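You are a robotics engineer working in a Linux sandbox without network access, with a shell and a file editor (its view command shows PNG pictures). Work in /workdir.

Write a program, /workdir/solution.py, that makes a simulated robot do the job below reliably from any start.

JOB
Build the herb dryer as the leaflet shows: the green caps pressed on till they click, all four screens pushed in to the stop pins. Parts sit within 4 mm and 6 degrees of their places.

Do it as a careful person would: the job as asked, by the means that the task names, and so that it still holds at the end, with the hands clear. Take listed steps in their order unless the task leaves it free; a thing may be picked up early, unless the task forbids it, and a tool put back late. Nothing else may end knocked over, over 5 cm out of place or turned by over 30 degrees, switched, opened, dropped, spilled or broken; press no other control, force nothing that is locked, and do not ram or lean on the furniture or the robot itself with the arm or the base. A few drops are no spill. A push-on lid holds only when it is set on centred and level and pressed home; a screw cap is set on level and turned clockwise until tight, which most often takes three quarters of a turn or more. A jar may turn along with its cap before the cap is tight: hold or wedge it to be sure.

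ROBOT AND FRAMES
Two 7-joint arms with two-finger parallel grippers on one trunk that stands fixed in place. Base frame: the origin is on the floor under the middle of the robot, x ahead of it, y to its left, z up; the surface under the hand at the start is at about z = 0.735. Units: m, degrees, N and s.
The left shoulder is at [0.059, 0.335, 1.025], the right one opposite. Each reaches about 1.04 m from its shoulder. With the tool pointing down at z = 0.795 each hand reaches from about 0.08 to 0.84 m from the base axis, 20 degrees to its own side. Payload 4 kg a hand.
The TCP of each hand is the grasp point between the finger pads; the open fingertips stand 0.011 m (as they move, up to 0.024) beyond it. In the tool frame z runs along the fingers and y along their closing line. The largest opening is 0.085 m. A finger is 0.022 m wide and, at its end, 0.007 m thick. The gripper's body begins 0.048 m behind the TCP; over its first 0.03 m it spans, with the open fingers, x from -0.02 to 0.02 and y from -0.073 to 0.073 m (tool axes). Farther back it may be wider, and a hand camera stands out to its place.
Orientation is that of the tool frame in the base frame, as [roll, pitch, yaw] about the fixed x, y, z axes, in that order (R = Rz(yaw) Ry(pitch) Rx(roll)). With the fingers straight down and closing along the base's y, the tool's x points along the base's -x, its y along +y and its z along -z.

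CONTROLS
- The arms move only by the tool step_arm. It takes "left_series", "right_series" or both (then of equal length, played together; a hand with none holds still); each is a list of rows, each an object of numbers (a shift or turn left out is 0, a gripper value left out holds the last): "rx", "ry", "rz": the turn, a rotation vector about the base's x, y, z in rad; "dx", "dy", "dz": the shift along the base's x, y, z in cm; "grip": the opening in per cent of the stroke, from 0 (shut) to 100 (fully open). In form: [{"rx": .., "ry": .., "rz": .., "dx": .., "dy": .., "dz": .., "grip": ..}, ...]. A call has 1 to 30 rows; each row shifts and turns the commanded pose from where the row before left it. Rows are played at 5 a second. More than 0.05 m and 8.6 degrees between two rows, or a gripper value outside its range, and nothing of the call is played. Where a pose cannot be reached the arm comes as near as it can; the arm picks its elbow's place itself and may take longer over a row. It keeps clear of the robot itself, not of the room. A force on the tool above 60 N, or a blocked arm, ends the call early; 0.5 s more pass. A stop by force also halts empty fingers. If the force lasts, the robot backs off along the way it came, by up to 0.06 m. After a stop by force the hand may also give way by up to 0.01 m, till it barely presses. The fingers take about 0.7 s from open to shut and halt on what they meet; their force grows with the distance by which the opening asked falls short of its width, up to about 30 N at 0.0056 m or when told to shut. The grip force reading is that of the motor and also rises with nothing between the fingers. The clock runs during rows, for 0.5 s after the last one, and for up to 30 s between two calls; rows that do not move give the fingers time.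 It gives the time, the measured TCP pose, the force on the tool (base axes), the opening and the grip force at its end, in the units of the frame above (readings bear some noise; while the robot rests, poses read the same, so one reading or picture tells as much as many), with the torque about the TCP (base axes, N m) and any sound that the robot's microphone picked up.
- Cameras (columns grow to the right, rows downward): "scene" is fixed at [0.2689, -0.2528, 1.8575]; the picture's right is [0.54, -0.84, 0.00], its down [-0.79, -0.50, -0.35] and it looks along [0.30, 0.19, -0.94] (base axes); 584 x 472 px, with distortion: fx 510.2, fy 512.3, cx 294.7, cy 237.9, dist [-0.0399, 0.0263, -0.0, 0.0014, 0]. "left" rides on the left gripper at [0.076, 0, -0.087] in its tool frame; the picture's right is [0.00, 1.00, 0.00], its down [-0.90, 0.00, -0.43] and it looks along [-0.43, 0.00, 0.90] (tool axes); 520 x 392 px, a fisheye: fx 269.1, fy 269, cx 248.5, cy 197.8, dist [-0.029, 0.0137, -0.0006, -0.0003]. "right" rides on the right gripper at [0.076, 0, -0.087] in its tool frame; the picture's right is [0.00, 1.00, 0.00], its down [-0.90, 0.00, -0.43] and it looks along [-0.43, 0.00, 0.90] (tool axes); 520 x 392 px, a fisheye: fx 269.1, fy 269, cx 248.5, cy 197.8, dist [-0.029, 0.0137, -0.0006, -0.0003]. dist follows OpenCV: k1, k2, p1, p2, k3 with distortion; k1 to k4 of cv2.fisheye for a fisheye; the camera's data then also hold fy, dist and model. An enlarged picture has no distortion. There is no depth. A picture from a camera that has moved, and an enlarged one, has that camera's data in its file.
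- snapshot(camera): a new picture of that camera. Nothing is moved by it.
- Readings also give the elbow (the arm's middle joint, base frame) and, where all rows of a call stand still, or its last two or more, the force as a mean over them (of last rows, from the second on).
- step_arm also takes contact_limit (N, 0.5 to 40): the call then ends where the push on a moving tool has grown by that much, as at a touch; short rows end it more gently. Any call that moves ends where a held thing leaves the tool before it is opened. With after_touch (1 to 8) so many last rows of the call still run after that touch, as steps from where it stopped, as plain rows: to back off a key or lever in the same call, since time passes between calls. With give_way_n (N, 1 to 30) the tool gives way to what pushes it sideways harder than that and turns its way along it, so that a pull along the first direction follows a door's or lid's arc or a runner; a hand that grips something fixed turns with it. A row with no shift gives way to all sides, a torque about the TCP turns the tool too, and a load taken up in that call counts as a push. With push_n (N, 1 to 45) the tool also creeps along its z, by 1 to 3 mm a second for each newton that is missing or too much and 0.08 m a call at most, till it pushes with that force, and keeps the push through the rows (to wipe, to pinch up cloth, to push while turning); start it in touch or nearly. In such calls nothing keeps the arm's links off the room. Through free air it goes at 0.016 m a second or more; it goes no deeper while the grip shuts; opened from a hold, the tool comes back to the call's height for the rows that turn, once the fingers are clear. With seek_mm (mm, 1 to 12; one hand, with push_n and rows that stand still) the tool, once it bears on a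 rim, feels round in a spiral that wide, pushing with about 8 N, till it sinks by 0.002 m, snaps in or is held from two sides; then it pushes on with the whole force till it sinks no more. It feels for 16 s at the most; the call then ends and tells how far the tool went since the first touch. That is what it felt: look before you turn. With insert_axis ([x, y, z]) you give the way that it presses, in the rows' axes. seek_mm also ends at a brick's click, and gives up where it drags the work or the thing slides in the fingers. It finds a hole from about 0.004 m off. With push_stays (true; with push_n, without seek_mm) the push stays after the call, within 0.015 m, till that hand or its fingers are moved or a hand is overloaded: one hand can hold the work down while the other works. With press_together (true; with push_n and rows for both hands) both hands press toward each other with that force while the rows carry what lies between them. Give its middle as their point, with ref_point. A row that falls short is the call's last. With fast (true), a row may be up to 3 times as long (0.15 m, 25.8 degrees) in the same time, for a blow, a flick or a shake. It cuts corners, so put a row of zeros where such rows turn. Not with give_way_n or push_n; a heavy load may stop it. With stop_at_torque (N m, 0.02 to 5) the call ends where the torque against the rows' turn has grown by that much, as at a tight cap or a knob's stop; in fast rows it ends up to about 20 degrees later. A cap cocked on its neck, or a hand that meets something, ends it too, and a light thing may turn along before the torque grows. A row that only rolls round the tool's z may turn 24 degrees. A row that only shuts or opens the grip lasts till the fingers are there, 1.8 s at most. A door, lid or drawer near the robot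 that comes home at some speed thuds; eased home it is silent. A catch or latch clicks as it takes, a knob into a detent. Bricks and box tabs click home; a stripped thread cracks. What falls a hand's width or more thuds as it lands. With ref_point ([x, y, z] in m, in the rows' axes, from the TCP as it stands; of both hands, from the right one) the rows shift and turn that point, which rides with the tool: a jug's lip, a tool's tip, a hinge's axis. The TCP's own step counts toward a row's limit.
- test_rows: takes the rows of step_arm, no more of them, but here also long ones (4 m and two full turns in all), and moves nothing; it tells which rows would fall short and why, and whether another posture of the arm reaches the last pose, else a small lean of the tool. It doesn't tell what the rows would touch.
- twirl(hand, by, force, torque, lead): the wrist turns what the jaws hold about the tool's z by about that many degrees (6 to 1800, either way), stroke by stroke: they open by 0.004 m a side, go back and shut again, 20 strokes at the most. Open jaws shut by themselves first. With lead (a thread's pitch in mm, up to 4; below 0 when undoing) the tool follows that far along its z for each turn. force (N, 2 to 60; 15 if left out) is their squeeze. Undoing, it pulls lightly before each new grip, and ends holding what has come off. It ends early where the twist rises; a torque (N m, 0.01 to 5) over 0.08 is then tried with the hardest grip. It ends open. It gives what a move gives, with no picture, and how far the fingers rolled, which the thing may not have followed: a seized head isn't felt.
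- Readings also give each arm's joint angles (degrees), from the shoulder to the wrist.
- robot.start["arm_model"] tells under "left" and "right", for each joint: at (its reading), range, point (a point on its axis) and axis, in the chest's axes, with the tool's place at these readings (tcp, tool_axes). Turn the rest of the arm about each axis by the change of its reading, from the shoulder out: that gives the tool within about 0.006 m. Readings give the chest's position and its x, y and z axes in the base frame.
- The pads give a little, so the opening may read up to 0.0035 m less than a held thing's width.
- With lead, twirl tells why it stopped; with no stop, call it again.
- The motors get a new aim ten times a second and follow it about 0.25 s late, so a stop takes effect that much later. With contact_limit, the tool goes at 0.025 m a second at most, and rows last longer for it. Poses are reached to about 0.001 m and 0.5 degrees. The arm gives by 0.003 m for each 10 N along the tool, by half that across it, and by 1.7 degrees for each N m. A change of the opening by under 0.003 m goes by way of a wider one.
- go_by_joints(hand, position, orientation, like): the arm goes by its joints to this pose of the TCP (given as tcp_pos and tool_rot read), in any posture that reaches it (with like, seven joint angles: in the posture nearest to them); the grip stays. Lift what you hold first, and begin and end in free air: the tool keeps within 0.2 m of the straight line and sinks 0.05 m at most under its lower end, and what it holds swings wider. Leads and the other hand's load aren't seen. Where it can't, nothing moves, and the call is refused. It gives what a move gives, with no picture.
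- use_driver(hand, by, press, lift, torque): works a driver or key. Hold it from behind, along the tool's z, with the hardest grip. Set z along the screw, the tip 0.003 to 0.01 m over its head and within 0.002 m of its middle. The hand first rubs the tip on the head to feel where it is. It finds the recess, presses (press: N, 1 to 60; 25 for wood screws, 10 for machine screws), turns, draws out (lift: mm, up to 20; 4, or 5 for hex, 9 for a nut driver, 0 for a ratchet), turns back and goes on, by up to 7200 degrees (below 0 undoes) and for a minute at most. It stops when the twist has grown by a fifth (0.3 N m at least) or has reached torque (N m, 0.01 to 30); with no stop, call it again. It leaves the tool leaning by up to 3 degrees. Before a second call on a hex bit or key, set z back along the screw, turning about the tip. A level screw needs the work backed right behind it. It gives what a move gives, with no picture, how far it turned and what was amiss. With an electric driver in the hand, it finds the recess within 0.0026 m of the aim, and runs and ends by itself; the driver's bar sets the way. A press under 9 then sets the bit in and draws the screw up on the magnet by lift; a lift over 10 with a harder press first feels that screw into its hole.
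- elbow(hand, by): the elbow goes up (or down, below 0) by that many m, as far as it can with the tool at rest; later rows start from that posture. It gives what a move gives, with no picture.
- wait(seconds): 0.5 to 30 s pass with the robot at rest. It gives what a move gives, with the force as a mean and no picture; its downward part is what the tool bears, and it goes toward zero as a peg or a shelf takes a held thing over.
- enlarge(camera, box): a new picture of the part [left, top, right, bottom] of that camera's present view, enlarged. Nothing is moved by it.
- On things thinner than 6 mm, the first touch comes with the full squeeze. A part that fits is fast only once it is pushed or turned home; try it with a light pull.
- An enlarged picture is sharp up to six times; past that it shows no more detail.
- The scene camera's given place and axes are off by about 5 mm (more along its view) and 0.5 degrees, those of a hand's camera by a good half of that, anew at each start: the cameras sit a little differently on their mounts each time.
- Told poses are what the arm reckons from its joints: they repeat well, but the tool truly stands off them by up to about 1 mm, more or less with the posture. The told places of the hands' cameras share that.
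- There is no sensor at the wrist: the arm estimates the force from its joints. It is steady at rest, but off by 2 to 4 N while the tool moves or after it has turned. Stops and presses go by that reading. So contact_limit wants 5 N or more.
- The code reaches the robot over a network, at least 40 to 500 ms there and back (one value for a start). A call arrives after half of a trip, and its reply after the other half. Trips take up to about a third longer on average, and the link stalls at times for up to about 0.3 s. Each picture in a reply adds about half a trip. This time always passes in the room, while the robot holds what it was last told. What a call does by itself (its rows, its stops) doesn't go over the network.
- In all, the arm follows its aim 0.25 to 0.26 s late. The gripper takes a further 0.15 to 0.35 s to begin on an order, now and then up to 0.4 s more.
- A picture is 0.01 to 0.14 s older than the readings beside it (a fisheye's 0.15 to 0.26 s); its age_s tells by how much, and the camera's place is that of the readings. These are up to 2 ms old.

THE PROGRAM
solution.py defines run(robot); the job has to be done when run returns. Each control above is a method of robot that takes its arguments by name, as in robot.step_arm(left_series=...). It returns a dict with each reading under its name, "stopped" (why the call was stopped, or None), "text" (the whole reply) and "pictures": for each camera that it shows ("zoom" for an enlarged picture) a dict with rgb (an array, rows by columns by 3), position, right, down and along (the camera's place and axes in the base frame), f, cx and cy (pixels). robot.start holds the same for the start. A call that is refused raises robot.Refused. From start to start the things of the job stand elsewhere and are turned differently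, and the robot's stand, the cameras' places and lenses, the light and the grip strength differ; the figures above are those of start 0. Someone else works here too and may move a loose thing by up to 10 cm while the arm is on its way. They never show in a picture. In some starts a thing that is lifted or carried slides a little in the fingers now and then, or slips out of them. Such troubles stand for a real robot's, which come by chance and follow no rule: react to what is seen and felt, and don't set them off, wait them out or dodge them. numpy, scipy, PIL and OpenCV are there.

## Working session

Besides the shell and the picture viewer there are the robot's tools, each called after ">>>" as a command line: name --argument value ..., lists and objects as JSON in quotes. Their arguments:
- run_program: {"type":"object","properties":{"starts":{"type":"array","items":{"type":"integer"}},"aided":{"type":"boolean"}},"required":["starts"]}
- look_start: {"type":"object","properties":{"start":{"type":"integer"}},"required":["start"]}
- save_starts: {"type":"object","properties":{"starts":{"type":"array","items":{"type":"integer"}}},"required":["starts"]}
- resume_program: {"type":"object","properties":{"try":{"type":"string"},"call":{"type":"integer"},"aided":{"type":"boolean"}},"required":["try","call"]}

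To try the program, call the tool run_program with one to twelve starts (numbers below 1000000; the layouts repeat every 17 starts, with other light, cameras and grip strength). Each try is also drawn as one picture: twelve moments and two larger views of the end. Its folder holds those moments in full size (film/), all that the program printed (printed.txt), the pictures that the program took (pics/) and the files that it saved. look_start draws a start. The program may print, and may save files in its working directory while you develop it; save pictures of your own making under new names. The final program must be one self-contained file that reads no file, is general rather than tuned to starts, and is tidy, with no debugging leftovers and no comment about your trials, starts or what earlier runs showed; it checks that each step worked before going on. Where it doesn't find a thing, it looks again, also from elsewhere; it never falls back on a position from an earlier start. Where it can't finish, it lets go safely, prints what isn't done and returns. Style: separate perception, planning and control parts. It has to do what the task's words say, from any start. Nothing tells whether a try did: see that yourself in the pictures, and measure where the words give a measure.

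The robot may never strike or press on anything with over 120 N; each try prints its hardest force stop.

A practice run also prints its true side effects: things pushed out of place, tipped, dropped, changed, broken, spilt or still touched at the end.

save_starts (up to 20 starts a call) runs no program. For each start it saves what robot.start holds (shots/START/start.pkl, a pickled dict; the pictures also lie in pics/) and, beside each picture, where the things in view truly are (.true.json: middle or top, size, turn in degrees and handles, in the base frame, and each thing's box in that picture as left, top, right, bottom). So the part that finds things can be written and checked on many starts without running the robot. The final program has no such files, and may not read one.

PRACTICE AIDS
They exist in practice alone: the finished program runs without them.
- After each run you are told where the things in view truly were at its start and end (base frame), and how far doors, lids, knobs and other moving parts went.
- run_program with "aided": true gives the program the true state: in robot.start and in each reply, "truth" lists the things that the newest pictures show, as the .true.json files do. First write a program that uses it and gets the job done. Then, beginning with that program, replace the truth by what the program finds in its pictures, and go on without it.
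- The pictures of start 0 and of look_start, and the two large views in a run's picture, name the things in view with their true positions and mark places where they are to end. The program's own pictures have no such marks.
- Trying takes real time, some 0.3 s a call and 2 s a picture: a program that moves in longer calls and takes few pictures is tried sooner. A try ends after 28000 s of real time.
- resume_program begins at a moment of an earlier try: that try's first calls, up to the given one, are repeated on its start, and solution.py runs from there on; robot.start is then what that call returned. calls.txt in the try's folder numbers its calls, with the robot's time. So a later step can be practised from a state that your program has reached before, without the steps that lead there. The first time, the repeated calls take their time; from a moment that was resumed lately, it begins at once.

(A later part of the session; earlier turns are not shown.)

>>> run_program --starts '[19,23,29,38,34,35,39,45,37,48,44,49]' --aided true

```text
start 19: the program ran to its end; ended at 2051 s after 1068 calls; force stops 0; side effects: none; picture: runs/019_start19/film.png
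truly, at the start (base frame, m): side frame middle [0.681, 0.349, 0.837], turned -90.0 degrees; top rail middle [0.451, 0.003, 0.745], turned -90.0 degrees; stop pin middle [0.567, 0.357, 0.839], turned -90.0 degrees; side frame middle [0.681, -0.318, 0.837], turned 90.0 degrees; top rail middle [0.496, 0.016, 0.75], turned -90.0 degrees; stop pin middle [0.565, -0.325, 0.839], turned -90.0 degrees; gauze screen middle [0.534, 0.231, 0.752], turned -90.0 degrees; gauze screen middle [0.534, -0.199, 0.752], turned -90.0 degrees; gauze screen middle [0.723, 0.23, 0.752], turned -151.0 degrees; gauze screen middle [0.716, -0.207, 0.752], turned 8.0 degrees; green cap middle [0.668, 0.506, 0.744], turned -170.0 degrees; green cap middle [0.705, -0.374, 0.753], turned -138.0 degrees; green cap middle [0.707, 0.468, 0.744], turned 89.0 degrees; green cap middle [0.622, -0.475, 0.744], turned -94.0 degrees; dryer work board middle [0.611, 0.016, 0.762], turned -90.0 degrees; dryer base middle [0.671, 0.016, 0.757], turned -90.0 degrees
truly, at the end (base frame, m): side frame middle [0.671, 0.092, 0.845], turned -90.0 degrees; top rail middle [0.623, 0.016, 0.923], turned -90.0 degrees; stop pin middle [0.721, 0.052, 0.849], turned 165.0 degrees; side frame middle [0.671, -0.061, 0.845], turned 90.0 degrees; top rail middle [0.72, 0.016, 0.923], turned -90.0 degrees; stop pin middle [0.721, -0.02, 0.85], turned -121.0 degrees; gauze screen middle [0.655, 0.015, 0.788], turned -90.0 degrees; gauze screen middle [0.655, 0.016, 0.82], turned -90.0 degrees; gauze screen middle [0.655, 0.016, 0.852], turned -90.0 degrees; gauze screen middle [0.656, 0.016, 0.884], turned -90.0 degrees; green cap middle [0.623, 0.096, 0.938], turned 160.0 degrees; green cap middle [0.719, -0.065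, 0.938], turned -47.0 degrees; green cap middle [0.719, 0.096, 0.938], turned 89.0 degrees; green cap middle [0.623, -0.065, 0.938], turned -4.0 degrees
The herb dryer is built.
calls 1068 clock 2050 real 4693 cpu 671

start 23: the program ran to its end; ended at 2274 s after 986 calls; force stops 0; side effects: none; picture: runs/019_start23/film.png
truly, at the start (base frame, m): side frame middle [0.531, 0.349, 0.837], turned -90.0 degrees; top rail middle [0.401, 0.016, 0.75], turned -90.0 degrees; stop pin middle [0.417, 0.357, 0.839], turned -90.0 degrees; side frame middle [0.531, -0.317, 0.837], turned 90.0 degrees; top rail middle [0.346, 0.016, 0.75], turned -90.0 degrees; stop pin middle [0.415, -0.325, 0.839], turned -90.0 degrees; gauze screen middle [0.384, 0.231, 0.752], turned -90.0 degrees; gauze screen middle [0.384, -0.199, 0.752], turned -90.0 degrees; gauze screen middle [0.538, 0.231, 0.752], turned -90.0 degrees; gauze screen middle [0.538, -0.199, 0.752], turned -90.0 degrees; green cap middle [0.502, 0.458, 0.744], turned -127.0 degrees; green cap middle [0.362, -0.489, 0.744], turned -9.0 degrees; green cap middle [0.313, 0.129, 0.753], turned -179.0 degrees; green cap middle [0.313, -0.361, 0.753], turned 84.0 degrees; dryer base middle [0.521, 0.016, 0.757], turned -90.0 degrees; dryer work board middle [0.461, 0.016, 0.762], turned -90.0 degrees
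truly, at the end (base frame, m): side frame middle [0.522, 0.092, 0.845], turned -90.0 degrees; top rail middle [0.57, 0.016, 0.923], turned -90.0 degrees; stop pin middle [0.57, 0.05, 0.849], turned 167.0 degrees; side frame middle [0.521, -0.06, 0.845], turned 90.0 degrees; top rail middle [0.474, 0.016, 0.923], turned -90.0 degrees; stop pin middle [0.571, -0.019, 0.85], turned -2.0 degrees; gauze screen middle [0.384, 0.231, 0.752], turned -90.0 degrees; gauze screen middle [0.384, -0.199, 0.752], turned -90.0 degrees; gauze screen middle [0.538, 0.231, 0.752], turned -90.0 degrees; gauze screen middle [0.538, -0.199, 0.752], turned -90.0 degrees; green cap middle [0.474, 0.096, 0.938], turned 159.0 degrees; green cap middle [0.569, -0.064, 0.938], turned 62.0 degrees; green cap middle [0.57, 0.096, 0.938], turned 135.0 degrees; green cap middle [0.473, -0.064, 0.938], turned 69.0 degrees; dryer base middle [0.521, 0.016, 0.757], turned -90.0 degrees; dryer work board middle [0.461, 0.016, 0.762], turned -90.0 degrees
right stop pin: the fingers did not close on the stop pin
right stop pin: the fingers did not close on the stop pin
left stop pin: the fingers did not close on the stop pin
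left stop pin: the stop pin is not where it was
left stop pin: the fingers did not close on the stop pin
left stop pin: the fingers did not close on the stop pin
                            ^^^^^^^^^^^^^^^^^^^^^^^^^^^^^^^^^^^^^^^
RuntimeError: too many setbacks

calls 986 clock 2274 real 4455 cpu 545

start 29: the program ran to its end; ended at 1974 s after 910 calls; force stops 0; side effects: none; picture: runs/019_start29/film.png
truly, at the start (base frame, m): side frame middle [0.581, 0.349, 0.837], turned -90.0 degrees; top rail middle [0.451, 0.016, 0.75], turned -90.0 degrees; stop pin middle [0.467, 0.357, 0.839], turned -90.0 degrees; side frame middle [0.581, -0.318, 0.837], turned 90.0 degrees; top rail middle [0.372, -0.001, 0.75], turned -110.0 degrees; stop pin middle [0.465, -0.325, 0.839], turned -90.0 degrees; gauze screen middle [0.434, 0.231, 0.752], turned -90.0 degrees; gauze screen middle [0.434, -0.199, 0.752], turned -90.0 degrees; gauze screen middle [0.588, 0.231, 0.752], turned -90.0 degrees; gauze screen middle [0.588, -0.199, 0.752], turned -90.0 degrees; green cap middle [0.392, 0.461, 0.744], turned 76.0 degrees; green cap middle [0.524, -0.451, 0.744], turned 80.0 degrees; green cap middle [0.344, 0.123, 0.744], turned 23.0 degrees; green cap middle [0.529, -0.498, 0.744], turned -20.0 degrees; dryer base middle [0.571, 0.016, 0.757], turned -90.0 degrees; dryer work board middle [0.511, 0.016, 0.762], turned -90.0 degrees
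truly, at the end (base frame, m): side frame middle [0.572, 0.092, 0.845], turned -90.0 degrees; top rail middle [0.62, 0.015, 0.923], turned -90.0 degrees; stop pin middle [0.621, 0.05, 0.85], turned -165.0 degrees; side frame middle [0.572, -0.06, 0.845], turned 90.0 degrees; top rail middle [0.524, 0.015, 0.923], turned -90.0 degrees; stop pin middle [0.621, -0.021, 0.85], turned -143.0 degrees; gauze screen middle [0.555, 0.016, 0.852], turned -90.0 degrees; gauze screen middle [0.556, 0.016, 0.884], turned -90.0 degrees; gauze screen middle [0.555, 0.016, 0.788], turned -90.0 degrees; gauze screen middle [0.555, 0.016, 0.82], turned -90.0 degrees; green cap middle [0.524, 0.096, 0.938], turned -14.0 degrees; green cap middle [0.62, -0.065, 0.938], turned 170.0 degrees; green cap middle [0.62, 0.096, 0.938], turned 39.0 degrees; green cap middle [0.524, -0.065, 0.938], turned 51.0 degrees
The herb dryer is built.
calls 910 clock 1973 real 4081 cpu 534

start 38: the program ran to its end; ended at 1954 s after 965 calls; force stops 0; side effects: none; picture: runs/019_start38/film.png
truly, at the start (base frame, m): side frame middle [0.631, 0.249, 0.837], turned -90.0 degrees; top rail middle [0.507, -0.071, 0.75], turned -95.0 degrees; stop pin middle [0.517, 0.257, 0.839], turned -90.0 degrees; side frame middle [0.631, -0.418, 0.837], turned 90.0 degrees; top rail middle [0.446, -0.084, 0.75], turned -90.0 degrees; stop pin middle [0.515, -0.425, 0.839], turned -90.0 degrees; gauze screen middle [0.484, 0.131, 0.752], turned -90.0 degrees; gauze screen middle [0.47, -0.33, 0.752], turned -174.0 degrees; gauze screen middle [0.638, 0.131, 0.752], turned -90.0 degrees; gauze screen middle [0.66, -0.309, 0.752], turned 162.0 degrees; green cap middle [0.539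, 0.296, 0.753], turned -140.0 degrees; green cap middle [0.609, -0.558, 0.744], turned 83.0 degrees; green cap middle [0.428, 0.251, 0.753], turned -90.0 degrees; green cap middle [0.478, -0.54, 0.744], turned -37.0 degrees; dryer work board middle [0.561, -0.084, 0.762], turned -90.0 degrees; dryer base middle [0.621, -0.084, 0.757], turned -90.0 degrees
truly, at the end (base frame, m): side frame middle [0.621, -0.008, 0.845], turned -90.0 degrees; top rail middle [0.67, -0.084, 0.923], turned -90.0 degrees; stop pin middle [0.671, -0.049, 0.85], turned 165.0 degrees; side frame middle [0.621, -0.16, 0.845], turned 90.0 degrees; top rail middle [0.574, -0.084, 0.923], turned -90.0 degrees; stop pin middle [0.671, -0.119, 0.85], turned 15.0 degrees; gauze screen middle [0.605, -0.085, 0.82], turned -90.0 degrees; gauze screen middle [0.606, -0.084, 0.852], turned -90.0 degrees; gauze screen middle [0.605, -0.084, 0.788], turned -90.0 degrees; gauze screen middle [0.606, -0.084, 0.884], turned -90.0 degrees; green cap middle [0.573, -0.004, 0.938], turned -96.0 degrees; green cap middle [0.669, -0.165, 0.938], turned 64.0 degrees; green cap middle [0.669, -0.004, 0.938], turned -60.0 degrees; green cap middle [0.573, -0.165, 0.938], turned -37.0 degrees
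The herb dryer is built.
calls 965 clock 1954 real 4377 cpu 567

start 34: the program ran to its end; ended at 2293 s after 1116 calls; force stops 0; side effects: none; picture: runs/019_start34/film.png
truly, at the start (base frame, m): side frame middle [0.631, 0.249, 0.837], turned -90.0 degrees; top rail middle [0.501, -0.084, 0.75], turned -90.0 degrees; stop pin middle [0.517, 0.257, 0.839], turned -90.0 degrees; side frame middle [0.631, -0.418, 0.837], turned 90.0 degrees; top rail middle [0.446, -0.084, 0.75], turned -90.0 degrees; stop pin middle [0.515, -0.425, 0.839], turned -90.0 degrees; gauze screen middle [0.484, 0.131, 0.752], turned -90.0 degrees; gauze screen middle [0.468, -0.283, 0.752], turned 9.0 degrees; gauze screen middle [0.638, 0.131, 0.752], turned -90.0 degrees; gauze screen middle [0.638, -0.299, 0.752], turned -90.0 degrees; green cap middle [0.574, 0.289, 0.753], turned 154.0 degrees; green cap middle [0.563, -0.517, 0.744], turned 58.0 degrees; green cap middle [0.703, 0.354, 0.744], turned 142.0 degrees; green cap middle [0.41, -0.546, 0.744], turned -94.0 degrees; dryer work board middle [0.561, -0.084, 0.762], turned -90.0 degrees; dryer base middle [0.621, -0.084, 0.757], turned -90.0 degrees
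truly, at the end (base frame, m): side frame middle [0.621, -0.008, 0.845], turned -90.0 degrees; top rail middle [0.67, -0.084, 0.923], turned -90.0 degrees; stop pin middle [0.671, -0.051, 0.849], turned 165.0 degrees; side frame middle [0.621, -0.16, 0.845], turned 90.0 degrees; top rail middle [0.573, -0.084, 0.923], turned -90.0 degrees; stop pin middle [0.671, -0.119, 0.85], turned 15.0 degrees; gauze screen middle [0.605, -0.084, 0.852], turned -90.0 degrees; gauze screen middle [0.605, -0.085, 0.884], turned -90.0 degrees; gauze screen middle [0.605, -0.083, 0.788], turned -90.0 degrees; gauze screen middle [0.605, -0.084, 0.82], turned -90.0 degrees; green cap middle [0.573, -0.004, 0.938], turned 4.0 degrees; green cap middle [0.669, -0.165, 0.938], turned 84.0 degrees; green cap middle [0.669, -0.004, 0.938], turned 67.0 degrees; green cap middle [0.573, -0.165, 0.938], turned -49.0 degrees
rear rail: the top rail is not where it was
solution.py:2539: UserWarning: Gimbal lock detected. Setting third angle to zero since it is not possible to uniquely determine all angles.
  if after: _log(name.upper(), '->', after(s, r, *a))
The herb dryer is built.
calls 1116 clock 2293 real 4873 cpu 665

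start 35: the program ran to its end; ended at 2212 s after 1131 calls; force stops 0; side effects: none; picture: runs/019_start35/film.png
truly, at the start (base frame, m): side frame middle [0.631, 0.349, 0.837], turned -90.0 degrees; top rail middle [0.501, 0.016, 0.75], turned -90.0 degrees; stop pin middle [0.517, 0.357, 0.839], turned -90.0 degrees; side frame middle [0.631, -0.317, 0.837], turned 90.0 degrees; top rail middle [0.446, 0.016, 0.75], turned -90.0 degrees; stop pin middle [0.515, -0.325, 0.839], turned -90.0 degrees; gauze screen middle [0.484, 0.231, 0.752], turned -90.0 degrees; gauze screen middle [0.484, -0.199, 0.752], turned -90.0 degrees; gauze screen middle [0.677, 0.227, 0.752], turned -176.0 degrees; gauze screen middle [0.698, -0.184, 0.752], turned -4.0 degrees; green cap middle [0.568, 0.401, 0.753], turned -118.0 degrees; green cap middle [0.39, -0.163, 0.744], turned 176.0 degrees; green cap middle [0.39, 0.093, 0.744], turned -152.0 degrees; green cap middle [0.505, -0.368, 0.753], turned -107.0 degrees; dryer work board middle [0.561, 0.016, 0.762], turned -90.0 degrees; dryer base middle [0.621, 0.016, 0.757], turned -90.0 degrees
truly, at the end (base frame, m): side frame middle [0.621, 0.092, 0.845], turned -90.0 degrees; top rail middle [0.67, 0.016, 0.923], turned 90.0 degrees; stop pin middle [0.671, 0.05, 0.85], turned 165.0 degrees; side frame middle [0.621, -0.06, 0.845], turned 90.0 degrees; top rail middle [0.573, 0.016, 0.923], turned -90.0 degrees; stop pin middle [0.671, -0.019, 0.85], turned -151.0 degrees; gauze screen middle [0.605, 0.017, 0.788], turned -90.0 degrees; gauze screen middle [0.605, 0.016, 0.82], turned -90.0 degrees; gauze screen middle [0.605, 0.016, 0.884], turned -90.0 degrees; gauze screen middle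 [0.606, 0.016, 0.852], turned -90.0 degrees; green cap middle [0.573, 0.097, 0.938], turned -103.0 degrees; green cap middle [0.669, -0.064, 0.938], turned -153.0 degrees; green cap middle [0.669, 0.097, 0.938], turned -48.0 degrees; green cap middle [0.573, -0.064, 0.938], turned -82.0 degrees; door lever middle [0.139, 0.672, 1.021], turned to -0.0 degrees (shut 0.0, open 40.0)
truly, parts that move: door lever turns from 0 (shut) to 40 (open) degrees: -0 at the start, -0 to -0 on the way, -0 at the end
left stop pin: the fingers did not close on the stop pin
left stop pin: the stop pin is not where it was
screen 4: the screen left the fingers
The herb dryer is built.
calls 1131 clock 2212 real 4829 cpu 694

start 39: the program ran to its end; ended at 2189 s after 1069 calls; force stops 0; side effects: none; picture: runs/019_start39/film.png
truly, at the start (base frame, m): side frame middle [0.531, 0.299, 0.837], turned -90.0 degrees; top rail middle [0.401, -0.034, 0.75], turned -90.0 degrees; stop pin middle [0.417, 0.307, 0.839], turned -90.0 degrees; side frame middle [0.531, -0.368, 0.837], turned 90.0 degrees; top rail middle [0.346, -0.034, 0.75], turned -90.0 degrees; stop pin middle [0.415, -0.375, 0.839], turned -90.0 degrees; gauze screen middle [0.384, 0.181, 0.752], turned -90.0 degrees; gauze screen middle [0.372, -0.244, 0.752], turned -77.0 degrees; gauze screen middle [0.538, 0.181, 0.752], turned -90.0 degrees; gauze screen middle [0.538, -0.249, 0.752], turned -90.0 degrees; green cap middle [0.453, 0.345, 0.753], turned -127.0 degrees; green cap middle [0.392, -0.447, 0.744], turned 180.0 degrees; green cap middle [0.521, 0.376, 0.744], turned -119.0 degrees; dryer base middle [0.521, -0.034, 0.757], turned -90.0 degrees; dryer work board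 middle [0.461, -0.034, 0.762], turned -90.0 degrees
truly, at the end (base frame, m): side frame middle [0.522, 0.042, 0.845], turned -90.0 degrees; top rail middle [0.57, -0.035, 0.923], turned -90.0 degrees; stop pin middle [0.571, -0.001, 0.85], turned 149.0 degrees; side frame middle [0.522, -0.11, 0.845], turned 90.0 degrees; top rail middle [0.474, -0.034, 0.923], turned -90.0 degrees; stop pin middle [0.571, -0.071, 0.85], turned -135.0 degrees; gauze screen middle [0.506, -0.034, 0.852], turned -90.0 degrees; gauze screen middle [0.506, -0.034, 0.884], turned -90.0 degrees; gauze screen middle [0.504, -0.035, 0.788], turned -90.0 degrees; gauze screen middle [0.505, -0.034, 0.82], turned -90.0 degrees; green cap middle [0.474, 0.047, 0.938], turned -157.0 degrees; green cap middle [0.57, -0.115, 0.938], turned -43.0 degrees; green cap middle [0.57, 0.046, 0.938], turned -119.0 degrees; green cap middle [0.474, -0.115, 0.938], turned -20.0 degrees
front rail: the top rail is not where it was
right cap of the rear rail: the green cap left the fingers
solution.py:2539: UserWarning: Gimbal lock detected. Setting third angle to zero since it is not possible to uniquely determine all angles.
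  if after: _log(name.upper(), '->', after(s, r, *a))
The herb dryer is built.
calls 1069 clock 2189 real 4850 cpu 671

start 45: the program ran to its end; ended at 2020 s after 1068 calls; force stops 0; side effects: none; picture: runs/019_start45/film.png
truly, at the start (base frame, m): side frame middle [0.631, 0.249, 0.837], turned -90.0 degrees; top rail middle [0.501, -0.084, 0.75], turned -90.0 degrees; stop pin middle [0.517, 0.257, 0.839], turned -90.0 degrees; side frame middle [0.631, -0.417, 0.837], turned 90.0 degrees; top rail middle [0.391, 0.027, 0.741], turned 92.0 degrees; stop pin middle [0.515, -0.425, 0.839], turned -90.0 degrees; gauze screen middle [0.484, 0.131, 0.752], turned -90.0 degrees; gauze screen middle [0.484, -0.299, 0.752], turned -90.0 degrees; gauze screen middle [0.694, 0.117, 0.752], turned 88.0 degrees; gauze screen middle [0.638, -0.299, 0.752], turned -90.0 degrees; green cap middle [0.807, 0.203, 0.744], turned 123.0 degrees; green cap middle [0.571, -0.553, 0.744], turned -162.0 degrees; green cap middle [0.457, 0.328, 0.744], turned -43.0 degrees; green cap middle [0.573, -0.464, 0.753], turned 64.0 degrees; dryer work board middle [0.561, -0.084, 0.762], turned -90.0 degrees; dryer base middle [0.621, -0.084, 0.757], turned -90.0 degrees
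truly, at the end (base frame, m): side frame middle [0.621, -0.008, 0.845], turned -90.0 degrees; top rail middle [0.67, -0.084, 0.923], turned -90.0 degrees; stop pin middle [0.671, -0.048, 0.85], turned 165.0 degrees; side frame middle [0.622, -0.16, 0.845], turned 90.0 degrees; top rail middle [0.574, -0.084, 0.923], turned 90.0 degrees; stop pin middle [0.671, -0.118, 0.85], turned -15.0 degrees; gauze screen middle [0.605, -0.084, 0.82], turned -90.0 degrees; gauze screen middle [0.606, -0.085, 0.852], turned -90.0 degrees; gauze screen middle [0.606, -0.084, 0.884], turned -90.0 degrees; gauze screen middle [0.604, -0.085, 0.788], turned -90.0 degrees; green cap middle [0.573, -0.004, 0.938], turned 108.0 degrees; green cap middle [0.67, -0.165, 0.938], turned -87.0 degrees; green cap middle [0.669, -0.004, 0.938], turned 21.0 degrees; green cap middle [0.574, -0.165, 0.938], turned 170.0 degrees
screen 2: the screen is not where it was
screen 2: the screen is not where it was
screen 2: the screen is not where it was
The herb dryer is built.
calls 1068 clock 2020 real 4469 cpu 602

start 37: the program ran to its end; ended at 2529 s after 1066 calls; force stops 0; side effects: none; picture: runs/019_start37/film.png
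truly, at the start (base frame, m): side frame middle [0.481, 0.249, 0.837], turned -90.0 degrees; top rail middle [0.317, -0.105, 0.75], turned -83.0 degrees; stop pin middle [0.367, 0.257, 0.839], turned -90.0 degrees; side frame middle [0.481, -0.418, 0.837], turned 90.0 degrees; top rail middle [0.263, -0.103, 0.75], turned -87.0 degrees; stop pin middle [0.365, -0.425, 0.839], turned -90.0 degrees; gauze screen middle [0.334, 0.131, 0.752], turned -90.0 degrees; gauze screen middle [0.334, -0.299, 0.752], turned -90.0 degrees; gauze screen middle [0.488, 0.131, 0.752], turned -90.0 degrees; gauze screen middle [0.488, -0.299, 0.752], turned -90.0 degrees; green cap middle [0.354, 0.405, 0.744], turned -153.0 degrees; green cap middle [0.585, -0.54, 0.744], turned 167.0 degrees; green cap middle [0.32, 0.364, 0.744], turned -172.0 degrees; green cap middle [0.489, -0.465, 0.753], turned 132.0 degrees; dryer base middle [0.471, -0.084, 0.757], turned -90.0 degrees; dryer work board middle [0.411, -0.084, 0.762], turned -90.0 degrees
truly, at the end (base frame, m): side frame middle [0.471, -0.008, 0.845], turned -90.0 degrees; top rail middle [0.52, -0.084, 0.923], turned -90.0 degrees; stop pin middle [0.521, -0.05, 0.849], turned 179.0 degrees; side frame middle [0.471, -0.16, 0.845], turned 90.0 degrees; top rail middle [0.422, -0.084, 0.923], turned -90.0 degrees; stop pin middle [0.521, -0.119, 0.849], turned 15.0 degrees; gauze screen middle [0.455, -0.085, 0.852], turned -90.0 degrees; gauze screen middle [0.455, -0.085, 0.884], turned -90.0 degrees; gauze screen middle [0.455, -0.084, 0.788], turned -90.0 degrees; gauze screen middle [0.455, -0.084, 0.82], turned -90.0 degrees; green cap middle [0.423, -0.004, 0.938], turned -153.0 degrees; green cap middle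 [0.519, -0.165, 0.938], turned -117.0 degrees; green cap middle [0.519, -0.004, 0.938], turned -142.0 degrees; green cap middle [0.423, -0.165, 0.938], turned -153.0 degrees
left stop pin: the fingers did not close on the stop pin
The herb dryer is built.
calls 1066 clock 2529 real 5019 cpu 673

start 48: the program ran to its end; ended at 2350 s after 1106 calls; force stops 0; side effects: none; picture: runs/019_start48/film.png
truly, at the start (base frame, m): side frame middle [0.531, 0.299, 0.837], turned -90.0 degrees; top rail middle [0.401, -0.034, 0.75], turned -90.0 degrees; stop pin middle [0.417, 0.307, 0.839], turned -90.0 degrees; side frame middle [0.531, -0.368, 0.837], turned 90.0 degrees; top rail middle [0.346, -0.034, 0.75], turned -90.0 degrees; stop pin middle [0.415, -0.375, 0.839], turned -90.0 degrees; gauze screen middle [0.384, 0.181, 0.752], turned -90.0 degrees; gauze screen middle [0.384, -0.249, 0.752], turned -90.0 degrees; gauze screen middle [0.643, 0.153, 0.749], turned 2.0 degrees; gauze screen middle [0.538, -0.249, 0.752], turned -90.0 degrees; green cap middle [0.533, 0.169, 0.753], turned 77.0 degrees; green cap middle [0.287, -0.188, 0.744], turned -42.0 degrees; green cap middle [0.421, 0.442, 0.744], turned -17.0 degrees; green cap middle [0.504, -0.407, 0.753], turned 158.0 degrees; dryer base middle [0.521, -0.034, 0.757], turned -90.0 degrees; dryer work board middle [0.461, -0.034, 0.762], turned -90.0 degrees
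truly, at the end (base frame, m): side frame middle [0.521, 0.042, 0.845], turned -90.0 degrees; top rail middle [0.57, -0.034, 0.923], turned -90.0 degrees; stop pin middle [0.571, 0.0, 0.85], turned 165.0 degrees; side frame middle [0.522, -0.11, 0.845], turned 90.0 degrees; top rail middle [0.474, -0.033, 0.923], turned -90.0 degrees; stop pin middle [0.571, -0.07, 0.85], turned -134.0 degrees; gauze screen middle [0.506, -0.035, 0.82], turned -90.0 degrees; gauze screen middle [0.506, -0.034, 0.852], turned -90.0 degrees; gauze screen middle [0.506, -0.034, 0.884], turned -90.0 degrees; gauze screen middle [0.505, -0.033, 0.788], turned -90.0 degrees; green cap middle [0.473, 0.046, 0.938], turned 79.0 degrees; green cap middle [0.57, -0.115, 0.938], turned -46.0 degrees; green cap middle [0.569, 0.046, 0.938], turned -2.0 degrees; green cap middle [0.474, -0.115, 0.938], turned -139.0 degrees
left stop pin: the fingers did not close on the stop pin
left stop pin: the fingers did not close on the stop pin
screen 3: the screen left the fingers
The herb dryer is built.
calls 1106 clock 2350 real 4956 cpu 667

start 44: the program ran to its end; ended at 2369 s after 1121 calls; force stops 0; side effects: none; picture: runs/019_start44/film.png
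truly, at the start (base frame, m): side frame middle [0.581, 0.249, 0.837], turned -90.0 degrees; top rail middle [0.412, -0.081, 0.75], turned 98.0 degrees; stop pin middle [0.467, 0.257, 0.839], turned -90.0 degrees; side frame middle [0.581, -0.417, 0.837], turned 90.0 degrees; top rail middle [0.34, -0.009, 0.741], turned -88.0 degrees; stop pin middle [0.465, -0.425, 0.839], turned -90.0 degrees; gauze screen middle [0.434, 0.131, 0.752], turned -90.0 degrees; gauze screen middle [0.434, -0.299, 0.752], turned -90.0 degrees; gauze screen middle [0.588, 0.131, 0.752], turned -90.0 degrees; gauze screen middle [0.588, -0.299, 0.752], turned -90.0 degrees; green cap middle [0.472, 0.367, 0.744], turned 110.0 degrees; green cap middle [0.588, -0.478, 0.753], turned 107.0 degrees; green cap middle [0.566, 0.315, 0.753], turned -141.0 degrees; green cap middle [0.471, -0.547, 0.744], turned 129.0 degrees; dryer base middle [0.571, -0.084, 0.757], turned -90.0 degrees; dryer work board middle [0.511, -0.084, 0.762], turned -90.0 degrees
truly, at the end (base frame, m): side frame middle [0.571, -0.008, 0.845], turned -90.0 degrees; top rail middle [0.62, -0.084, 0.923], turned 90.0 degrees; stop pin middle [0.621, -0.05, 0.85], turned 165.0 degrees; side frame middle [0.572, -0.16, 0.845], turned 90.0 degrees; top rail middle [0.524, -0.084, 0.923], turned -90.0 degrees; stop pin middle [0.621, -0.118, 0.85], turned 15.0 degrees; gauze screen middle [0.556, -0.084, 0.884], turned -90.0 degrees; gauze screen middle [0.555, -0.084, 0.852], turned -90.0 degrees; gauze screen middle [0.555, -0.085, 0.788], turned -90.0 degrees; gauze screen middle [0.555, -0.085, 0.82], turned -90.0 degrees; green cap middle [0.523, -0.003, 0.938], turned 64.0 degrees; green cap middle [0.62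, -0.165, 0.938], turned 122.0 degrees; green cap middle [0.619, -0.003, 0.938], turned -81.0 degrees; green cap middle [0.524, -0.165, 0.938], turned -171.0 degrees
right stop pin: the fingers did not close on the stop pin
right stop pin: the fingers did not close on the stop pin
left stop pin: the fingers did not close on the stop pin
left stop pin: the stop pin is not where it was
The herb dryer is built.
calls 1121 clock 2369 real 4824 cpu 635

start 49: the program ran to its end; ended at 2449 s after 1121 calls; force stops 0; side effects: none; picture: runs/019_start49/film.png
truly, at the start (base frame, m): side frame middle [0.581, 0.299, 0.837], turned -90.0 degrees; top rail middle [0.451, -0.034, 0.75], turned -90.0 degrees; stop pin middle [0.467, 0.307, 0.839], turned -90.0 degrees; side frame middle [0.581, -0.368, 0.837], turned 90.0 degrees; top rail middle [0.396, -0.034, 0.75], turned -90.0 degrees; stop pin middle [0.465, -0.375, 0.839], turned -90.0 degrees; gauze screen middle [0.434, 0.181, 0.752], turned -90.0 degrees; gauze screen middle [0.434, -0.249, 0.752], turned -90.0 degrees; gauze screen middle [0.588, 0.181, 0.752], turned -90.0 degrees; gauze screen middle [0.588, -0.249, 0.752], turned -90.0 degrees; green cap middle [0.411, 0.427, 0.744], turned -14.0 degrees; green cap middle [0.719, -0.438, 0.744], turned -23.0 degrees; green cap middle [0.363, 0.324, 0.753], turned 12.0 degrees; green cap middle [0.363, -0.359, 0.753], turned -109.0 degrees; dryer base middle [0.571, -0.034, 0.757], turned -90.0 degrees; dryer work board middle [0.511, -0.034, 0.762], turned -90.0 degrees
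truly, at the end (base frame, m): side frame middle [0.571, 0.042, 0.845], turned -90.0 degrees; top rail middle [0.62, -0.035, 0.923], turned -90.0 degrees; stop pin middle [0.621, 0.0, 0.85], turned 179.0 degrees; side frame middle [0.571, -0.11, 0.845], turned 90.0 degrees; top rail middle [0.524, -0.034, 0.923], turned -90.0 degrees; stop pin middle [0.621, -0.071, 0.85], turned -23.0 degrees; gauze screen middle [0.556, -0.034, 0.884], turned -90.0 degrees; gauze screen middle [0.555, -0.034, 0.852], turned -90.0 degrees; gauze screen middle [0.554, -0.035, 0.788], turned -90.0 degrees; gauze screen middle [0.555, -0.034, 0.82], turned -90.0 degrees; green cap middle [0.523, 0.046, 0.938], turned -76.0 degrees; green cap middle [0.619, -0.115, 0.938], turned 22.0 degrees; green cap middle [0.619, 0.046, 0.938], turned -59.0 degrees; green cap middle [0.523, -0.115, 0.938], turned -94.0 degrees
left stop pin: the fingers did not close on the stop pin
left stop pin: the stop pin is not where it was
The herb dryer is built.
calls 1121 clock 2448 real 4994 cpu 675
```

```bash
cd /workdir; for r in runs/019_*; do echo $r; python3 - $r <<'E'
import sys,re
L=open(sys.argv[1]+'/log.txt').read().split('\n');cur=''
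for i,l in enumerate(L):
    if 'FIT_PART =====' in l: cur=l.split('===== ')[1]
    if 'pin' in cur:
        if 'NEXT_TRANSFER ->' in l: g=l.split('-> ')[1]
        if ' grip0 ' in l: print('   ',l.split(']')[0],cur[:5],g,re.search(r'F\(.*?\) gap\S+',l)[0])
        if 'SETBACK' in l: print('      ',l[:100])
E
done | cut -c1-150
```

```text
runs/019_start19
    [522 908s right right 34v/-91>30v/-135 area306 cost9.0 (-7.0 0.0 195.1)(180.0 30.0 180.0) F(-0 -0 -0) gap17.9
    [597 1042s right right 34v/-91>30v/-135 area306 cost9.0 (-7.0 0.0 195.1)(180.0 30.0 180.0) F(-0 -0 1) gap16.8
    [643 1123s left  left 29v/-76>30v/180 area306 cost8.7 (-7.0 0.0 195.1)(180.0 30.0 180.0) F(-1 2 -0) gap17.9
    [717 1244s left  left 29v/-76>30v/180 area306 cost8.7 (-7.0 0.0 195.1)(180.0 30.0 180.0) F(-1 2 -1) gap16.8
runs/019_start23
    [531 1193s right right 29v/74>29v/165 area306 cost7.2 (-7.0 0.0 195.1)(180.0 30.0 180.0) F(1 -0 1) gap17.9
    [612 1364s right right 29v/74>29v/165 area306 cost7.2 (-7.0 0.0 195.1)(180.0 30.0 180.0) F(-2 -0 4) gap0.0
       [616 1370s] SETBACK in pick the fingers did not close on the stop pin
    [664 1493s right right 29v/74>29v/165 area306 cost7.2 (-7.0 0.0 195.1)(180.0 30.0 180.0) F(0 1 4) gap0.0
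       [668 1499s] SETBACK in pick the fingers did not close on the stop pin
    [718 1629s left  left 30v/-61>30v/-165 area306 cost7.3 (-7.0 0.0 195.1)(180.0 30.0 180.0) F(1 1 2) gap17.5
    [847 1911s left  left 30v/-61>30v/-165 area306 cost7.3 (-7.0 0.0 195.1)(180.0 30.0 180.0) F(0 -2 6) gap0.0
       [851 1917s] SETBACK in pick the fingers did not close on the stop pin
       [895 2040s] SETBACK in pick the stop pin is not where it was
    [938 2151s left  left 30v/-61>30v/-165 area306 cost7.3 (-7.0 0.0 195.1)(180.0 30.0 180.0) F(0 0 -0) gap0.0
       [941 2157s] SETBACK in pick the fingers did not close on the stop pin
    [983 2269s left  left 30v/-61>30v/-165 area306 cost7.3 (-7.0 0.0 195.1)(180.0 30.0 180.0) F(2 -0 -0) gap0.0
       [986 2274s] SETBACK in pick the fingers did not close on the stop pin
runs/019_start29
    [493 994s right right 30v/-58>30v/-120 area306 cost7.7 (-7.0 0.0 195.1)(180.0 30.0 180.0) F(-1 1 -1) gap17.7
    [560 1131s left  left 29v/-91>30v/-165 area306 cost7.1 (-7.0 0.0 195.1)(180.0 30.0 180.0) F(0 0 -0) gap18.1
runs/019_start34
    [640 1256s right right 29v/60>30v/165 area306 cost7.6 (-7.0 0.0 195.1)(180.0 30.0 180.0) F(-2 -0 -1) gap17.7
    [714 1389s right right 29v/60>30v/165 area306 cost7.6 (-7.0 0.0 195.1)(180.0 30.0 180.0) F(-2 1 -0) gap16.8
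    [762 1480s left  left 29v/-92>30v/165 area306 cost8.4 (-7.0 0.0 195.1)(180.0 30.0 180.0) F(0 -0 1) gap18.0
runs/019_start35
    [520 909s right right 31v/-75>30v/-135 area306 cost8.0 (-7.0 0.0 195.1)(180.0 30.0 180.0) F(-1 0 -1) gap18.0
    [604 1048s left  left 29v/-76>30v/180 area306 cost7.7 (-7.0 0.0 195.1)(180.0 30.0 180.0) F(0 -1 1) gap18.0
    [688 1185s left  left 29v/-76>30v/180 area306 cost7.7 (-7.0 0.0 195.1)(180.0 30.0 180.0) F(-1 -0 1) gap0.0
       [692 1190s] SETBACK in pick the fingers did not close on the stop pin
       [741 1293s] SETBACK in pick the stop pin is not where it was
runs/019_start37
    [515 1100s right right 14v/29>15v/135 area305 cost6.9 (-3.6 0.0 196.5)(180.0 15.0 180.0) F(0 0 -0) gap17.6
    [598 1280s left  left 29v/-90>30v/180 area306 cost7.7 (-7.0 0.0 195.1)(180.0 30.0 180.0) F(0 -1 2) gap17.9
    [680 1459s left  left 29v/-90>30v/180 area306 cost7.7 (-7.0 0.0 195.1)(180.0 30.0 180.0) F(-0 -0 1) gap0.0
       [683 1464s] SETBACK in pick the fingers did not close on the stop pin
runs/019_start38
    [538 1012s right right 29v/61>30v/165 area306 cost7.6 (-7.0 0.0 195.1)(180.0 30.0 180.0) F(-0 -1 -1) gap17.7
    [617 1148s left  left 29v/-90>30v/165 area306 cost8.4 (-7.0 0.0 195.1)(180.0 30.0 180.0) F(0 -1 1) gap18.0
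runs/019_start39
    [623 1200s right right 16^/105>15^/60 area305 cost7.3 (3.6 0.0 196.5)(180.0 -15.0 180.0) F(-0 -0 -2) gap18.0
    [701 1330s left  left 30v/-62>30v/-180 area306 cost7.5 (-7.0 0.0 195.1)(180.0 30.0 180.0) F(0 1 1) gap17.6
runs/019_start44
    [536 1023s right right 29v/61>30v/165 area306 cost7.1 (-7.0 0.0 195.1)(180.0 30.0 180.0) F(1 -0 -0) gap17.7
    [619 1168s right right 29v/61>30v/165 area306 cost7.1 (-7.0 0.0 195.1)(180.0 30.0 180.0) F(-2 -1 5) gap0.0
       [623 1173s] SETBACK in pick the fingers did not close on the stop pin
    [671 1285s right right 29v/61>30v/165 area306 cost7.1 (-7.0 0.0 195.1)(180.0 30.0 180.0) F(0 -1 1) gap0.0
       [674 1289s] SETBACK in pick the fingers did not close on the stop pin
    [723 1402s left  left 29v/-90>30v/165 area306 cost7.7 (-7.0 0.0 195.1)(180.0 30.0 180.0) F(-1 -1 2) gap18.0
    [805 1562s left  left 29v/-90>30v/165 area306 cost7.7 (-7.0 0.0 195.1)(180.0 30.0 180.0) F(0 -0 3) gap0.0
       [809 1568s] SETBACK in pick the fingers did not close on the stop pin
       [848 1659s] SETBACK in inspect the stop pin is not where it was
runs/019_start45
    [575 980s right right 29v/91>30v/165 area306 cost7.2 (-7.0 0.0 195.1)(180.0 30.0 180.0) F(-1 0 -0) gap18.0
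    [658 1120s left  left 29v/-90>30v/165 area306 cost8.4 (-7.0 0.0 195.1)(180.0 30.0 180.0) F(0 1 -1) gap18.0
runs/019_start48
    [531 1027s right right 16^/106>15^/60 area305 cost7.2 (3.6 0.0 196.5)(180.0 -15.0 180.0) F(-0 1 1) gap18.0
    [601 1145s left  left 29v/-75>30v/180 area306 cost7.3 (-7.0 0.0 195.1)(180.0 30.0 180.0) F(1 -2 0) gap18.0
    [684 1313s left  left 29v/-75>30v/180 area306 cost7.3 (-7.0 0.0 195.1)(180.0 30.0 180.0) F(-0 0 4) gap0.0
       [688 1318s] SETBACK in pick the fingers did not close on the stop pin
    [737 1431s left  left 29v/-75>30v/180 area306 cost7.3 (-7.0 0.0 195.1)(180.0 30.0 180.0) F(0 0 0) gap0.0
       [740 1435s] SETBACK in pick the fingers did not close on the stop pin
runs/019_start49
    [496 976s right right 27v/89>29v/165 area306 cost7.1 (-7.0 0.0 195.1)(180.0 30.0 180.0) F(2 -1 1) gap18.1
    [571 1123s right right 27v/89>29v/165 area306 cost7.1 (-7.0 0.0 195.1)(180.0 30.0 180.0) F(0 0 -1) gap16.8
    [602 1183s left  left 29v/-91>30v/180 area306 cost7.3 (-7.0 0.0 195.1)(180.0 30.0 180.0) F(-1 -1 -2) gap18.1
    [687 1359s left  left 29v/-91>30v/180 area306 cost7.3 (-7.0 0.0 195.1)(180.0 30.0 180.0) F(2 -1 -0) gap16.8
    [727 1441s left  left 29v/-91>30v/180 area306 cost7.3 (-7.0 0.0 195.1)(180.0 30.0 180.0) F(1 -0 -0) gap16.8
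    [770 1536s left  left 29v/-91>30v/180 area306 cost7.3 (-7.0 0.0 195.1)(180.0 30.0 180.0) F(0 -1 -1) gap0.0
       [773 1540s] SETBACK in pick the fingers did not close on the stop pin
       [812 1629s] SETBACK in inspect the stop pin is not where it was
```

```bash
cd /workdir && python3 lg.py 019_start23 560 616 '^fit' ; python3 lg.py 019_start19 560 630 '^fit'; python3 lg.py 019_start29 520 545 '^fit'
```

```text
561 MEASURE_LOAD 
561 MEASURE_LOAD -mid(571.4 -19.1 1017.7) tilt0.2 slid(-0.9 0 0.8)(-0.1 0 0.1) s0.91
561 PASS_GATE -True
562 T rail (569 16 923) -90.0 0
562 T pin (567 -18 874) -1.0 0
562 r rows29(-1.5 0.1 -142.2) L7.0 (559.8 -17.5 976.0) F(-1 0 0) gap17.9
562 PASS_GATE 
563 T pin (567 -18 875) -1.0 0
568 LINE_UP 
568 LINE_UP -(-0.3 0.3 -0.2) (0.4 -0.4 0.2)
568 MEASURE_LOAD 
568 MEASURE_LOAD -mid(567.6 -18.6 876.4) tilt0.4 slid(-1.0 0.1 0)(0 0.2 -0.1) s0.92
569 T pin (567 -19 867) -1.0 0
569 r rows2(0.4 -0.3 -7.6) L7.0 (560.1 -17.7 968.3) F(0 0 -1) gap17.9
570 T pin (568 -19 859) -1.0 0
570 r rows8(0.2 -0.1 -8.9) L7.0 (560.4 -17.7 960.3) F(-1 0 0) gap17.9
576 MEASURE_LOAD 
576 MEASURE_LOAD -mid(568.3 -19.0 860.0) tilt0.2 slid(-0.8 0 0.1)(0 0 0) s0.91
576 PASS_GATE -True
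577 T pin (568 -19 856) -1.0 0
577 r rows1(0.3 0.1 -2.3) L7.0 (560.4 -17.7 958.0) F(0 0 0) gap17.9
578 r rows1(0.3 0 -0.1) L7.0 (560.5 -17.7 957.8) F(0 0 -1) gap17.9
579 T pin (568 -18 849) -3.0 0
579 r rows1(0 0 0) grip40 (560.5 -17.7 958.0) F(0 0 0) gap34.5
580 r rows5(-22.4 5.6 39.5) (537.7 -12.1 996.8) F(1 0 0) gap34.5
584 MEASURE_ENTERED 
584 LINE_UP 
584 LINE_UP -(-0.3 0.1 -0.5) (0.4 -0.1 -0.5)
584 MEASURE_ENTERED -seen=False (568.1 -19.0 762.1)(-0.1 0.2 -15.2) ENTERED seated=False off(-0.2 0.1 8.4)(0 0.1 0)UNSEEN
584 INSPECT 
585 l J (537.9 226.5 1012.8) F(0 -2 3) gap35.6
586 l J (428.9 339.4 1120.1) F(2 -2 2) gap35.6
587 l J (300.0 455.7 1079.8) F(0 0 1) gap35.6
588 r J (523.1 7.5 1014.9) F(-1 -2 0) gap34.5
591 r J (518.4 -75.7 1008.4) F(1 1 0) gap34.5
592 r J (568.3 -130.0 980.1) F(2 2 0) gap34.5
595 r J (549.4 -130.3 975.9) F(2 2 2) gap34.5
596 r J (521.4 -156.1 936.8) F(0 3 1) gap34.5
598 MEASURE_ENTERED 
598 LINE_UP 
598 LINE_UP -(-0.3 0 -0.4) (0.1 -0.1 -0.2) (0.2 0.1 -1.5)
598 MEASURE_ENTERED -seen=False (568.1 -19.0 762.1)(-0.1 0.2 -15.2) ENTERED seated=False off(-0.3 0.7 8.4)(-0.2 0.1 0)UNSEEN
599 r J (521.0 -77.9 1003.3) F(2 2 1) gap34.5
600 r J (580.5 -80.7 1010.6) F(2 1 0) gap34.5
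603 r J (509.2 -40.0 1010.8) F(0 0 0) gap34.5
605 INSPECT -(570.5 -20.3 763.6)(-0.2 -0.7 -14.9)
605 PICK 
606 r rows1(0 0 0) grip40 (509.2 -40.0 1010.8) F(0 0 0) gap34.5
607 r J (556.8 -30.6 1008.3) F(2 0 0) gap34.5
610 r rows3(1.2 1.7 -16.6) L7.0 (557.0 -28.3 992.2) F(0 0 0) gap34.5
611 r rows7(5.3 4.6 -26.0) L7.0 (562.8 -24.0 965.6) F(0 0 0) gap34.5
612 T pin (570 -18 849) -4.0 0
612 T cap (570 -64 938) 62.0 0
612 T cap (474 -64 938) 69.0 0
612 r rows1(0 0 0) grip0 (563.2 -23.2 969.2) F(-2 0 4) gap0.0
614 r rows1(0.7 0.8 3.1) (563.3 -23.2 969.4) F(-1 0 1) gap0.0
615 r rows1(0 0 0) grip41 (563.4 -22.3 969.1) F(-2 -1 0) gap34.8
616 r rows5(-8.6 -7.0 43.3) (555.0 -29.6 1013.6) F(0 0 1) gap34.8
616 SETBACK in pick the fingers did not close on the pin
616 FREE_HANDS 
616 SURVEY 
560 T pin (719 -20 867) -121.0 1
560 r rows2(0.2 0.5 -7.2) L7.0 (714.2 -25.3 967.7) F(0 0 -2) gap17.6
561 T pin (719 -20 859) -121.0 1
561 r rows8(-0.1 0.2 -9.1) L7.0 (713.9 -24.6 959.5) F(0 0 0) gap17.6
567 MEASURE_LOAD 
567 MEASURE_LOAD -mid(720.1 -19.7 859.9) tilt0.4 slid(-1.2 0.2 0.2)(0.7 3.0 -0.4) s0.86
567 PASS_GATE -True
568 T pin (718 -19 857) -121.0 0
568 r rows1(0.1 0.2 -1.8) L7.0 (714.5 -24.9 957.6) F(-1 1 -2) gap17.6
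569 r rows1(-0.2 0.3 -0.2) L7.0 (714.3 -24.6 957.7) F(0 -1 0) gap17.6
570 r rows1(0.4 -0.5 0.8) (714.3 -24.5 958.6) F(0 -1 0) gap17.6
571 T pin (719 -19 849) -124.0 0
571 r rows1(0 0 0) grip40 (714.7 -24.9 958.7) F(1 0 0) gap33.9
572 r rows5(-16.5 -17.7 38.7) (697.8 -42.7 996.9) F(2 -2 0) gap33.9
576 MEASURE_ENTERED 
576 LINE_UP 
576 LINE_UP -(0.3 0.2 0.5) (-0.3 -0.1 -0.3)
576 MEASURE_ENTERED -seen=False (718.4 -19.7 762.3)(0.2 0.4 45.1) ENTERED seated=False off(-0.3 0.4 9.0)(-0.3 0.2 0)UNSEEN
576 INSPECT 
577 l J (492.5 162.4 1070.7) F(-2 0 0) gap34.7
578 l J (391.7 281.2 1095.4) F(-1 -3 -1) gap34.7
579 l J (299.9 456.3 1080.0) F(-2 -2 -1) gap34.7
580 r J (655.0 -24.5 1010.7) F(0 -1 0) gap33.9
583 r J (550.9 90.9 999.3) F(-1 -1 3) gap33.9
584 r J (557.7 18.1 862.8) F(0 -2 1) gap33.9
587 r J (537.4 62.6 1003.2) F(-2 -3 3) gap33.9
588 r J (638.3 9.2 998.5) F(0 -2 2) gap33.9
590 MEASURE_ENTERED 
590 LINE_UP 
590 LINE_UP -(-0.2 0.1 -0.2) (0.2 -0.1 -1.4) (0.2 0 0.1)
590 MEASURE_ENTERED -seen=True (718.0 -19.0 760.0)(0.1 0 45.1) ENTERED seated=False off(-1.3 0.3 6.7)(-0.1 0 0)
590 INSPECT -(718.0 -19.0 760.0)(0.1 0 45.1)
590 PICK 
591 r rows1(0 0 0) grip40 (638.0 9.5 998.9) F(0 -2 2) gap33.9
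592 r J (686.9 -19.5 1002.2) F(-1 -2 2) gap33.9
595 r rows4(9.6 0.2 -15.4) L7.0 (696.7 -19.3 986.3) F(0 1 0) gap33.9
596 r rows7(13.4 0 -23.3) L7.0 (710.0 -19.5 964.0) F(-1 0 1) gap33.9
597 T frame (671 -61 845) 90.0 0
597 T pin (719 -19 850) -124.0 0
597 r rows1(0 0 0) grip0 (710.0 -19.8 963.8) F(0 0 1) gap16.8
599 r rows1(0 0 -0.1) (710.0 -19.7 963.7) F(0 0 2) gap16.8
599 MEASURE_LOAD 
601 MEASURE_LOAD -mid(719.0 -19.6 854.4) tilt0.2 slid(0.2 0.3 1.4)(-0.1 -0.2 0) s0.85
601 INSERT 
601 POST_WATCHER 
602 T pin (719 -20 850) -124.0 0
602 l J (433.8 260.5 1029.7) F(-2 0 -2) gap34.7
603 l J (513.7 -47.5 1002.3) F(-3 3 -5) gap34.7
603 POST_WATCHER -2 angle 82
604 T pin (719 -19 852) -124.0 0
604 r rows1(0 -0.4 2.7) L7.0 (709.6 -19.8 966.6) F(-2 0 0) gap16.8
605 T pin (719 -19 852) -124.0 1
605 r rows1(0.1 0 -0.1) L7.0 (709.5 -19.7 966.5) F(0 1 -1) gap16.8
606 T pin (719 -20 849) -123.0 0
606 r rows1(0 0 0) grip40 (709.5 -19.7 966.6) F(1 0 0) gap34.4
607 r rows5(-23.2 -0.1 39.1) (686.8 -19.9 1005.5) F(0 0 0) gap34.4
611 MEASURE_ENTERED 
611 LINE_UP 
611 LINE_UP -(0.2 0 0) (-0.2 0 -0.8)
611 MEASURE_ENTERED -seen=True (724.9 -18.9 758.8)(-0.1 1.9 179.4) ENTERED seated=False off(-0.2 -0.2 5.4)(0.2 -1.8 0)
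611 INSPECT 
612 l J (463.6 338.9 1070.8) F(-2 -1 -3) gap34.7
613 l J (300.0 455.3 1079.4) F(-1 0 -3) gap34.7
614 r J (656.3 -13.1 1012.5) F(0 1 0) gap34.4
615 r J (633.4 -14.3 994.6) F(1 1 -1) gap34.4
618 r J (537.7 -11.3 1020.1) F(1 1 0) gap34.4
619 r J (560.6 18.5 858.8) F(1 -1 -1) gap34.4
622 r J (552.8 18.9 979.3) F(1 -1 -1) gap34.4
623 r J (613.0 17.8 1010.6) F(2 0 -1) gap34.4
624 r J (643.0 21.0 994.3) F(0 -3 -1) gap34.4
626 MEASURE_ENTERED 
626 LINE_UP 
626 LINE_UP -(-0.1 0.1 -0.1) (0.2 0 -1.6) (-0.1 0 -0.1)
626 MEASURE_ENTERED -seen=True (718.5 -19.2 753.8)(-0.1 -0.1 179.8) ENTERED seated=True off(-0.8 0.2 0.5)(-0.1 0 0)
626 INSPECT -(718.5 -19.2 753.8)(-0.1 -0.1 179.8)
626 FIT_PART ===== left pin
626 INSPECT 
627 r J (529.4 -254.5 1164.7) F(2 -2 -1) gap34.4
628 r J (299.6 -424.3 1079.7) F(2 -1 0) gap34.4
629 l J (534.7 350.1 1001.6) F(-2 0 -2) gap34.7
522 MEASURE_LOAD 
522 MEASURE_LOAD -mid(621.3 -20.3 1017.0) tilt0.6 slid(-0.1 0.1 0)(0 1.0 0.1) s0.89
522 PASS_GATE -True
523 T pin (621 -20 876) -151.0 1
523 r rows29(-0.9 0.8 -142.1) L7.0 (618.4 -27.1 974.9) F(2 0 -1) gap17.7
523 PASS_GATE 
527 T pin (621 -20 876) -150.0 1
528 LINE_UP 
528 LINE_UP -(-0.1 0.6 0.3) (-0.2 0.4 -0.2)
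528 MEASURE_LOAD 
528 MEASURE_LOAD -mid(621.5 -19.1 876.0) tilt0.6 slid(0.1 0.1 -0.3)(0.2 0.7 0.2) s0.86
529 T pin (621 -21 869) -151.0 1
529 r rows2(0 -0.2 -7.6) L7.0 (618.2 -27.8 967.8) F(-1 -1 -1) gap17.7
530 T pin (621 -20 858) -150.0 1
530 r rows8(-0.2 0.3 -9.2) L7.0 (618.6 -26.7 957.7) F(-1 0 1) gap17.7
531 T pin (621 -20 859) -150.0 1
535 MEASURE_LOAD 
535 MEASURE_LOAD -mid(622.2 -17.7 858.8) tilt1.0 slid(0 0.1 0.2)(0 -0.2 0.1) s0.80
535 PASS_GATE -True
536 T pin (619 -21 857) -150.0 0
536 r rows1(-0.4 -0.3 -1.9) L7.0 (617.4 -27.1 956.0) F(1 1 -1) gap17.7
537 T pin (620 -21 857) -150.0 0
537 r rows1(0 0.1 -0.1) L7.0 (617.9 -27.2 956.1) F(0 1 -1) gap17.7
538 T pin (620 -21 849) -149.0 0
538 r rows1(0 0 0) grip40 (617.8 -27.2 955.9) F(0 0 0) gap34.0
539 r rows5(-10.1 -19.5 39.3) (607.2 -46.7 993.8) F(1 0 -1) gap34.0
543 MEASURE_ENTERED 
543 LINE_UP 
543 LINE_UP -(-0.1 0.1 0) (0.1 -0.1 0)
543 MEASURE_ENTERED -seen=True (619.3 -23.4 753.1)(-0.2 1.2 60.3) ENTERED seated=True off(-0.3 -0.7 -0.1)(-1.3 -0.1 0)
543 FIT_PART ===== left pin
543 INSPECT 
544 r J (528.2 -141.7 1030.7) F(1 -1 0) gap34.0
545 r J (452.4 -235.3 1067.2) F(0 -4 1) gap34.0
```

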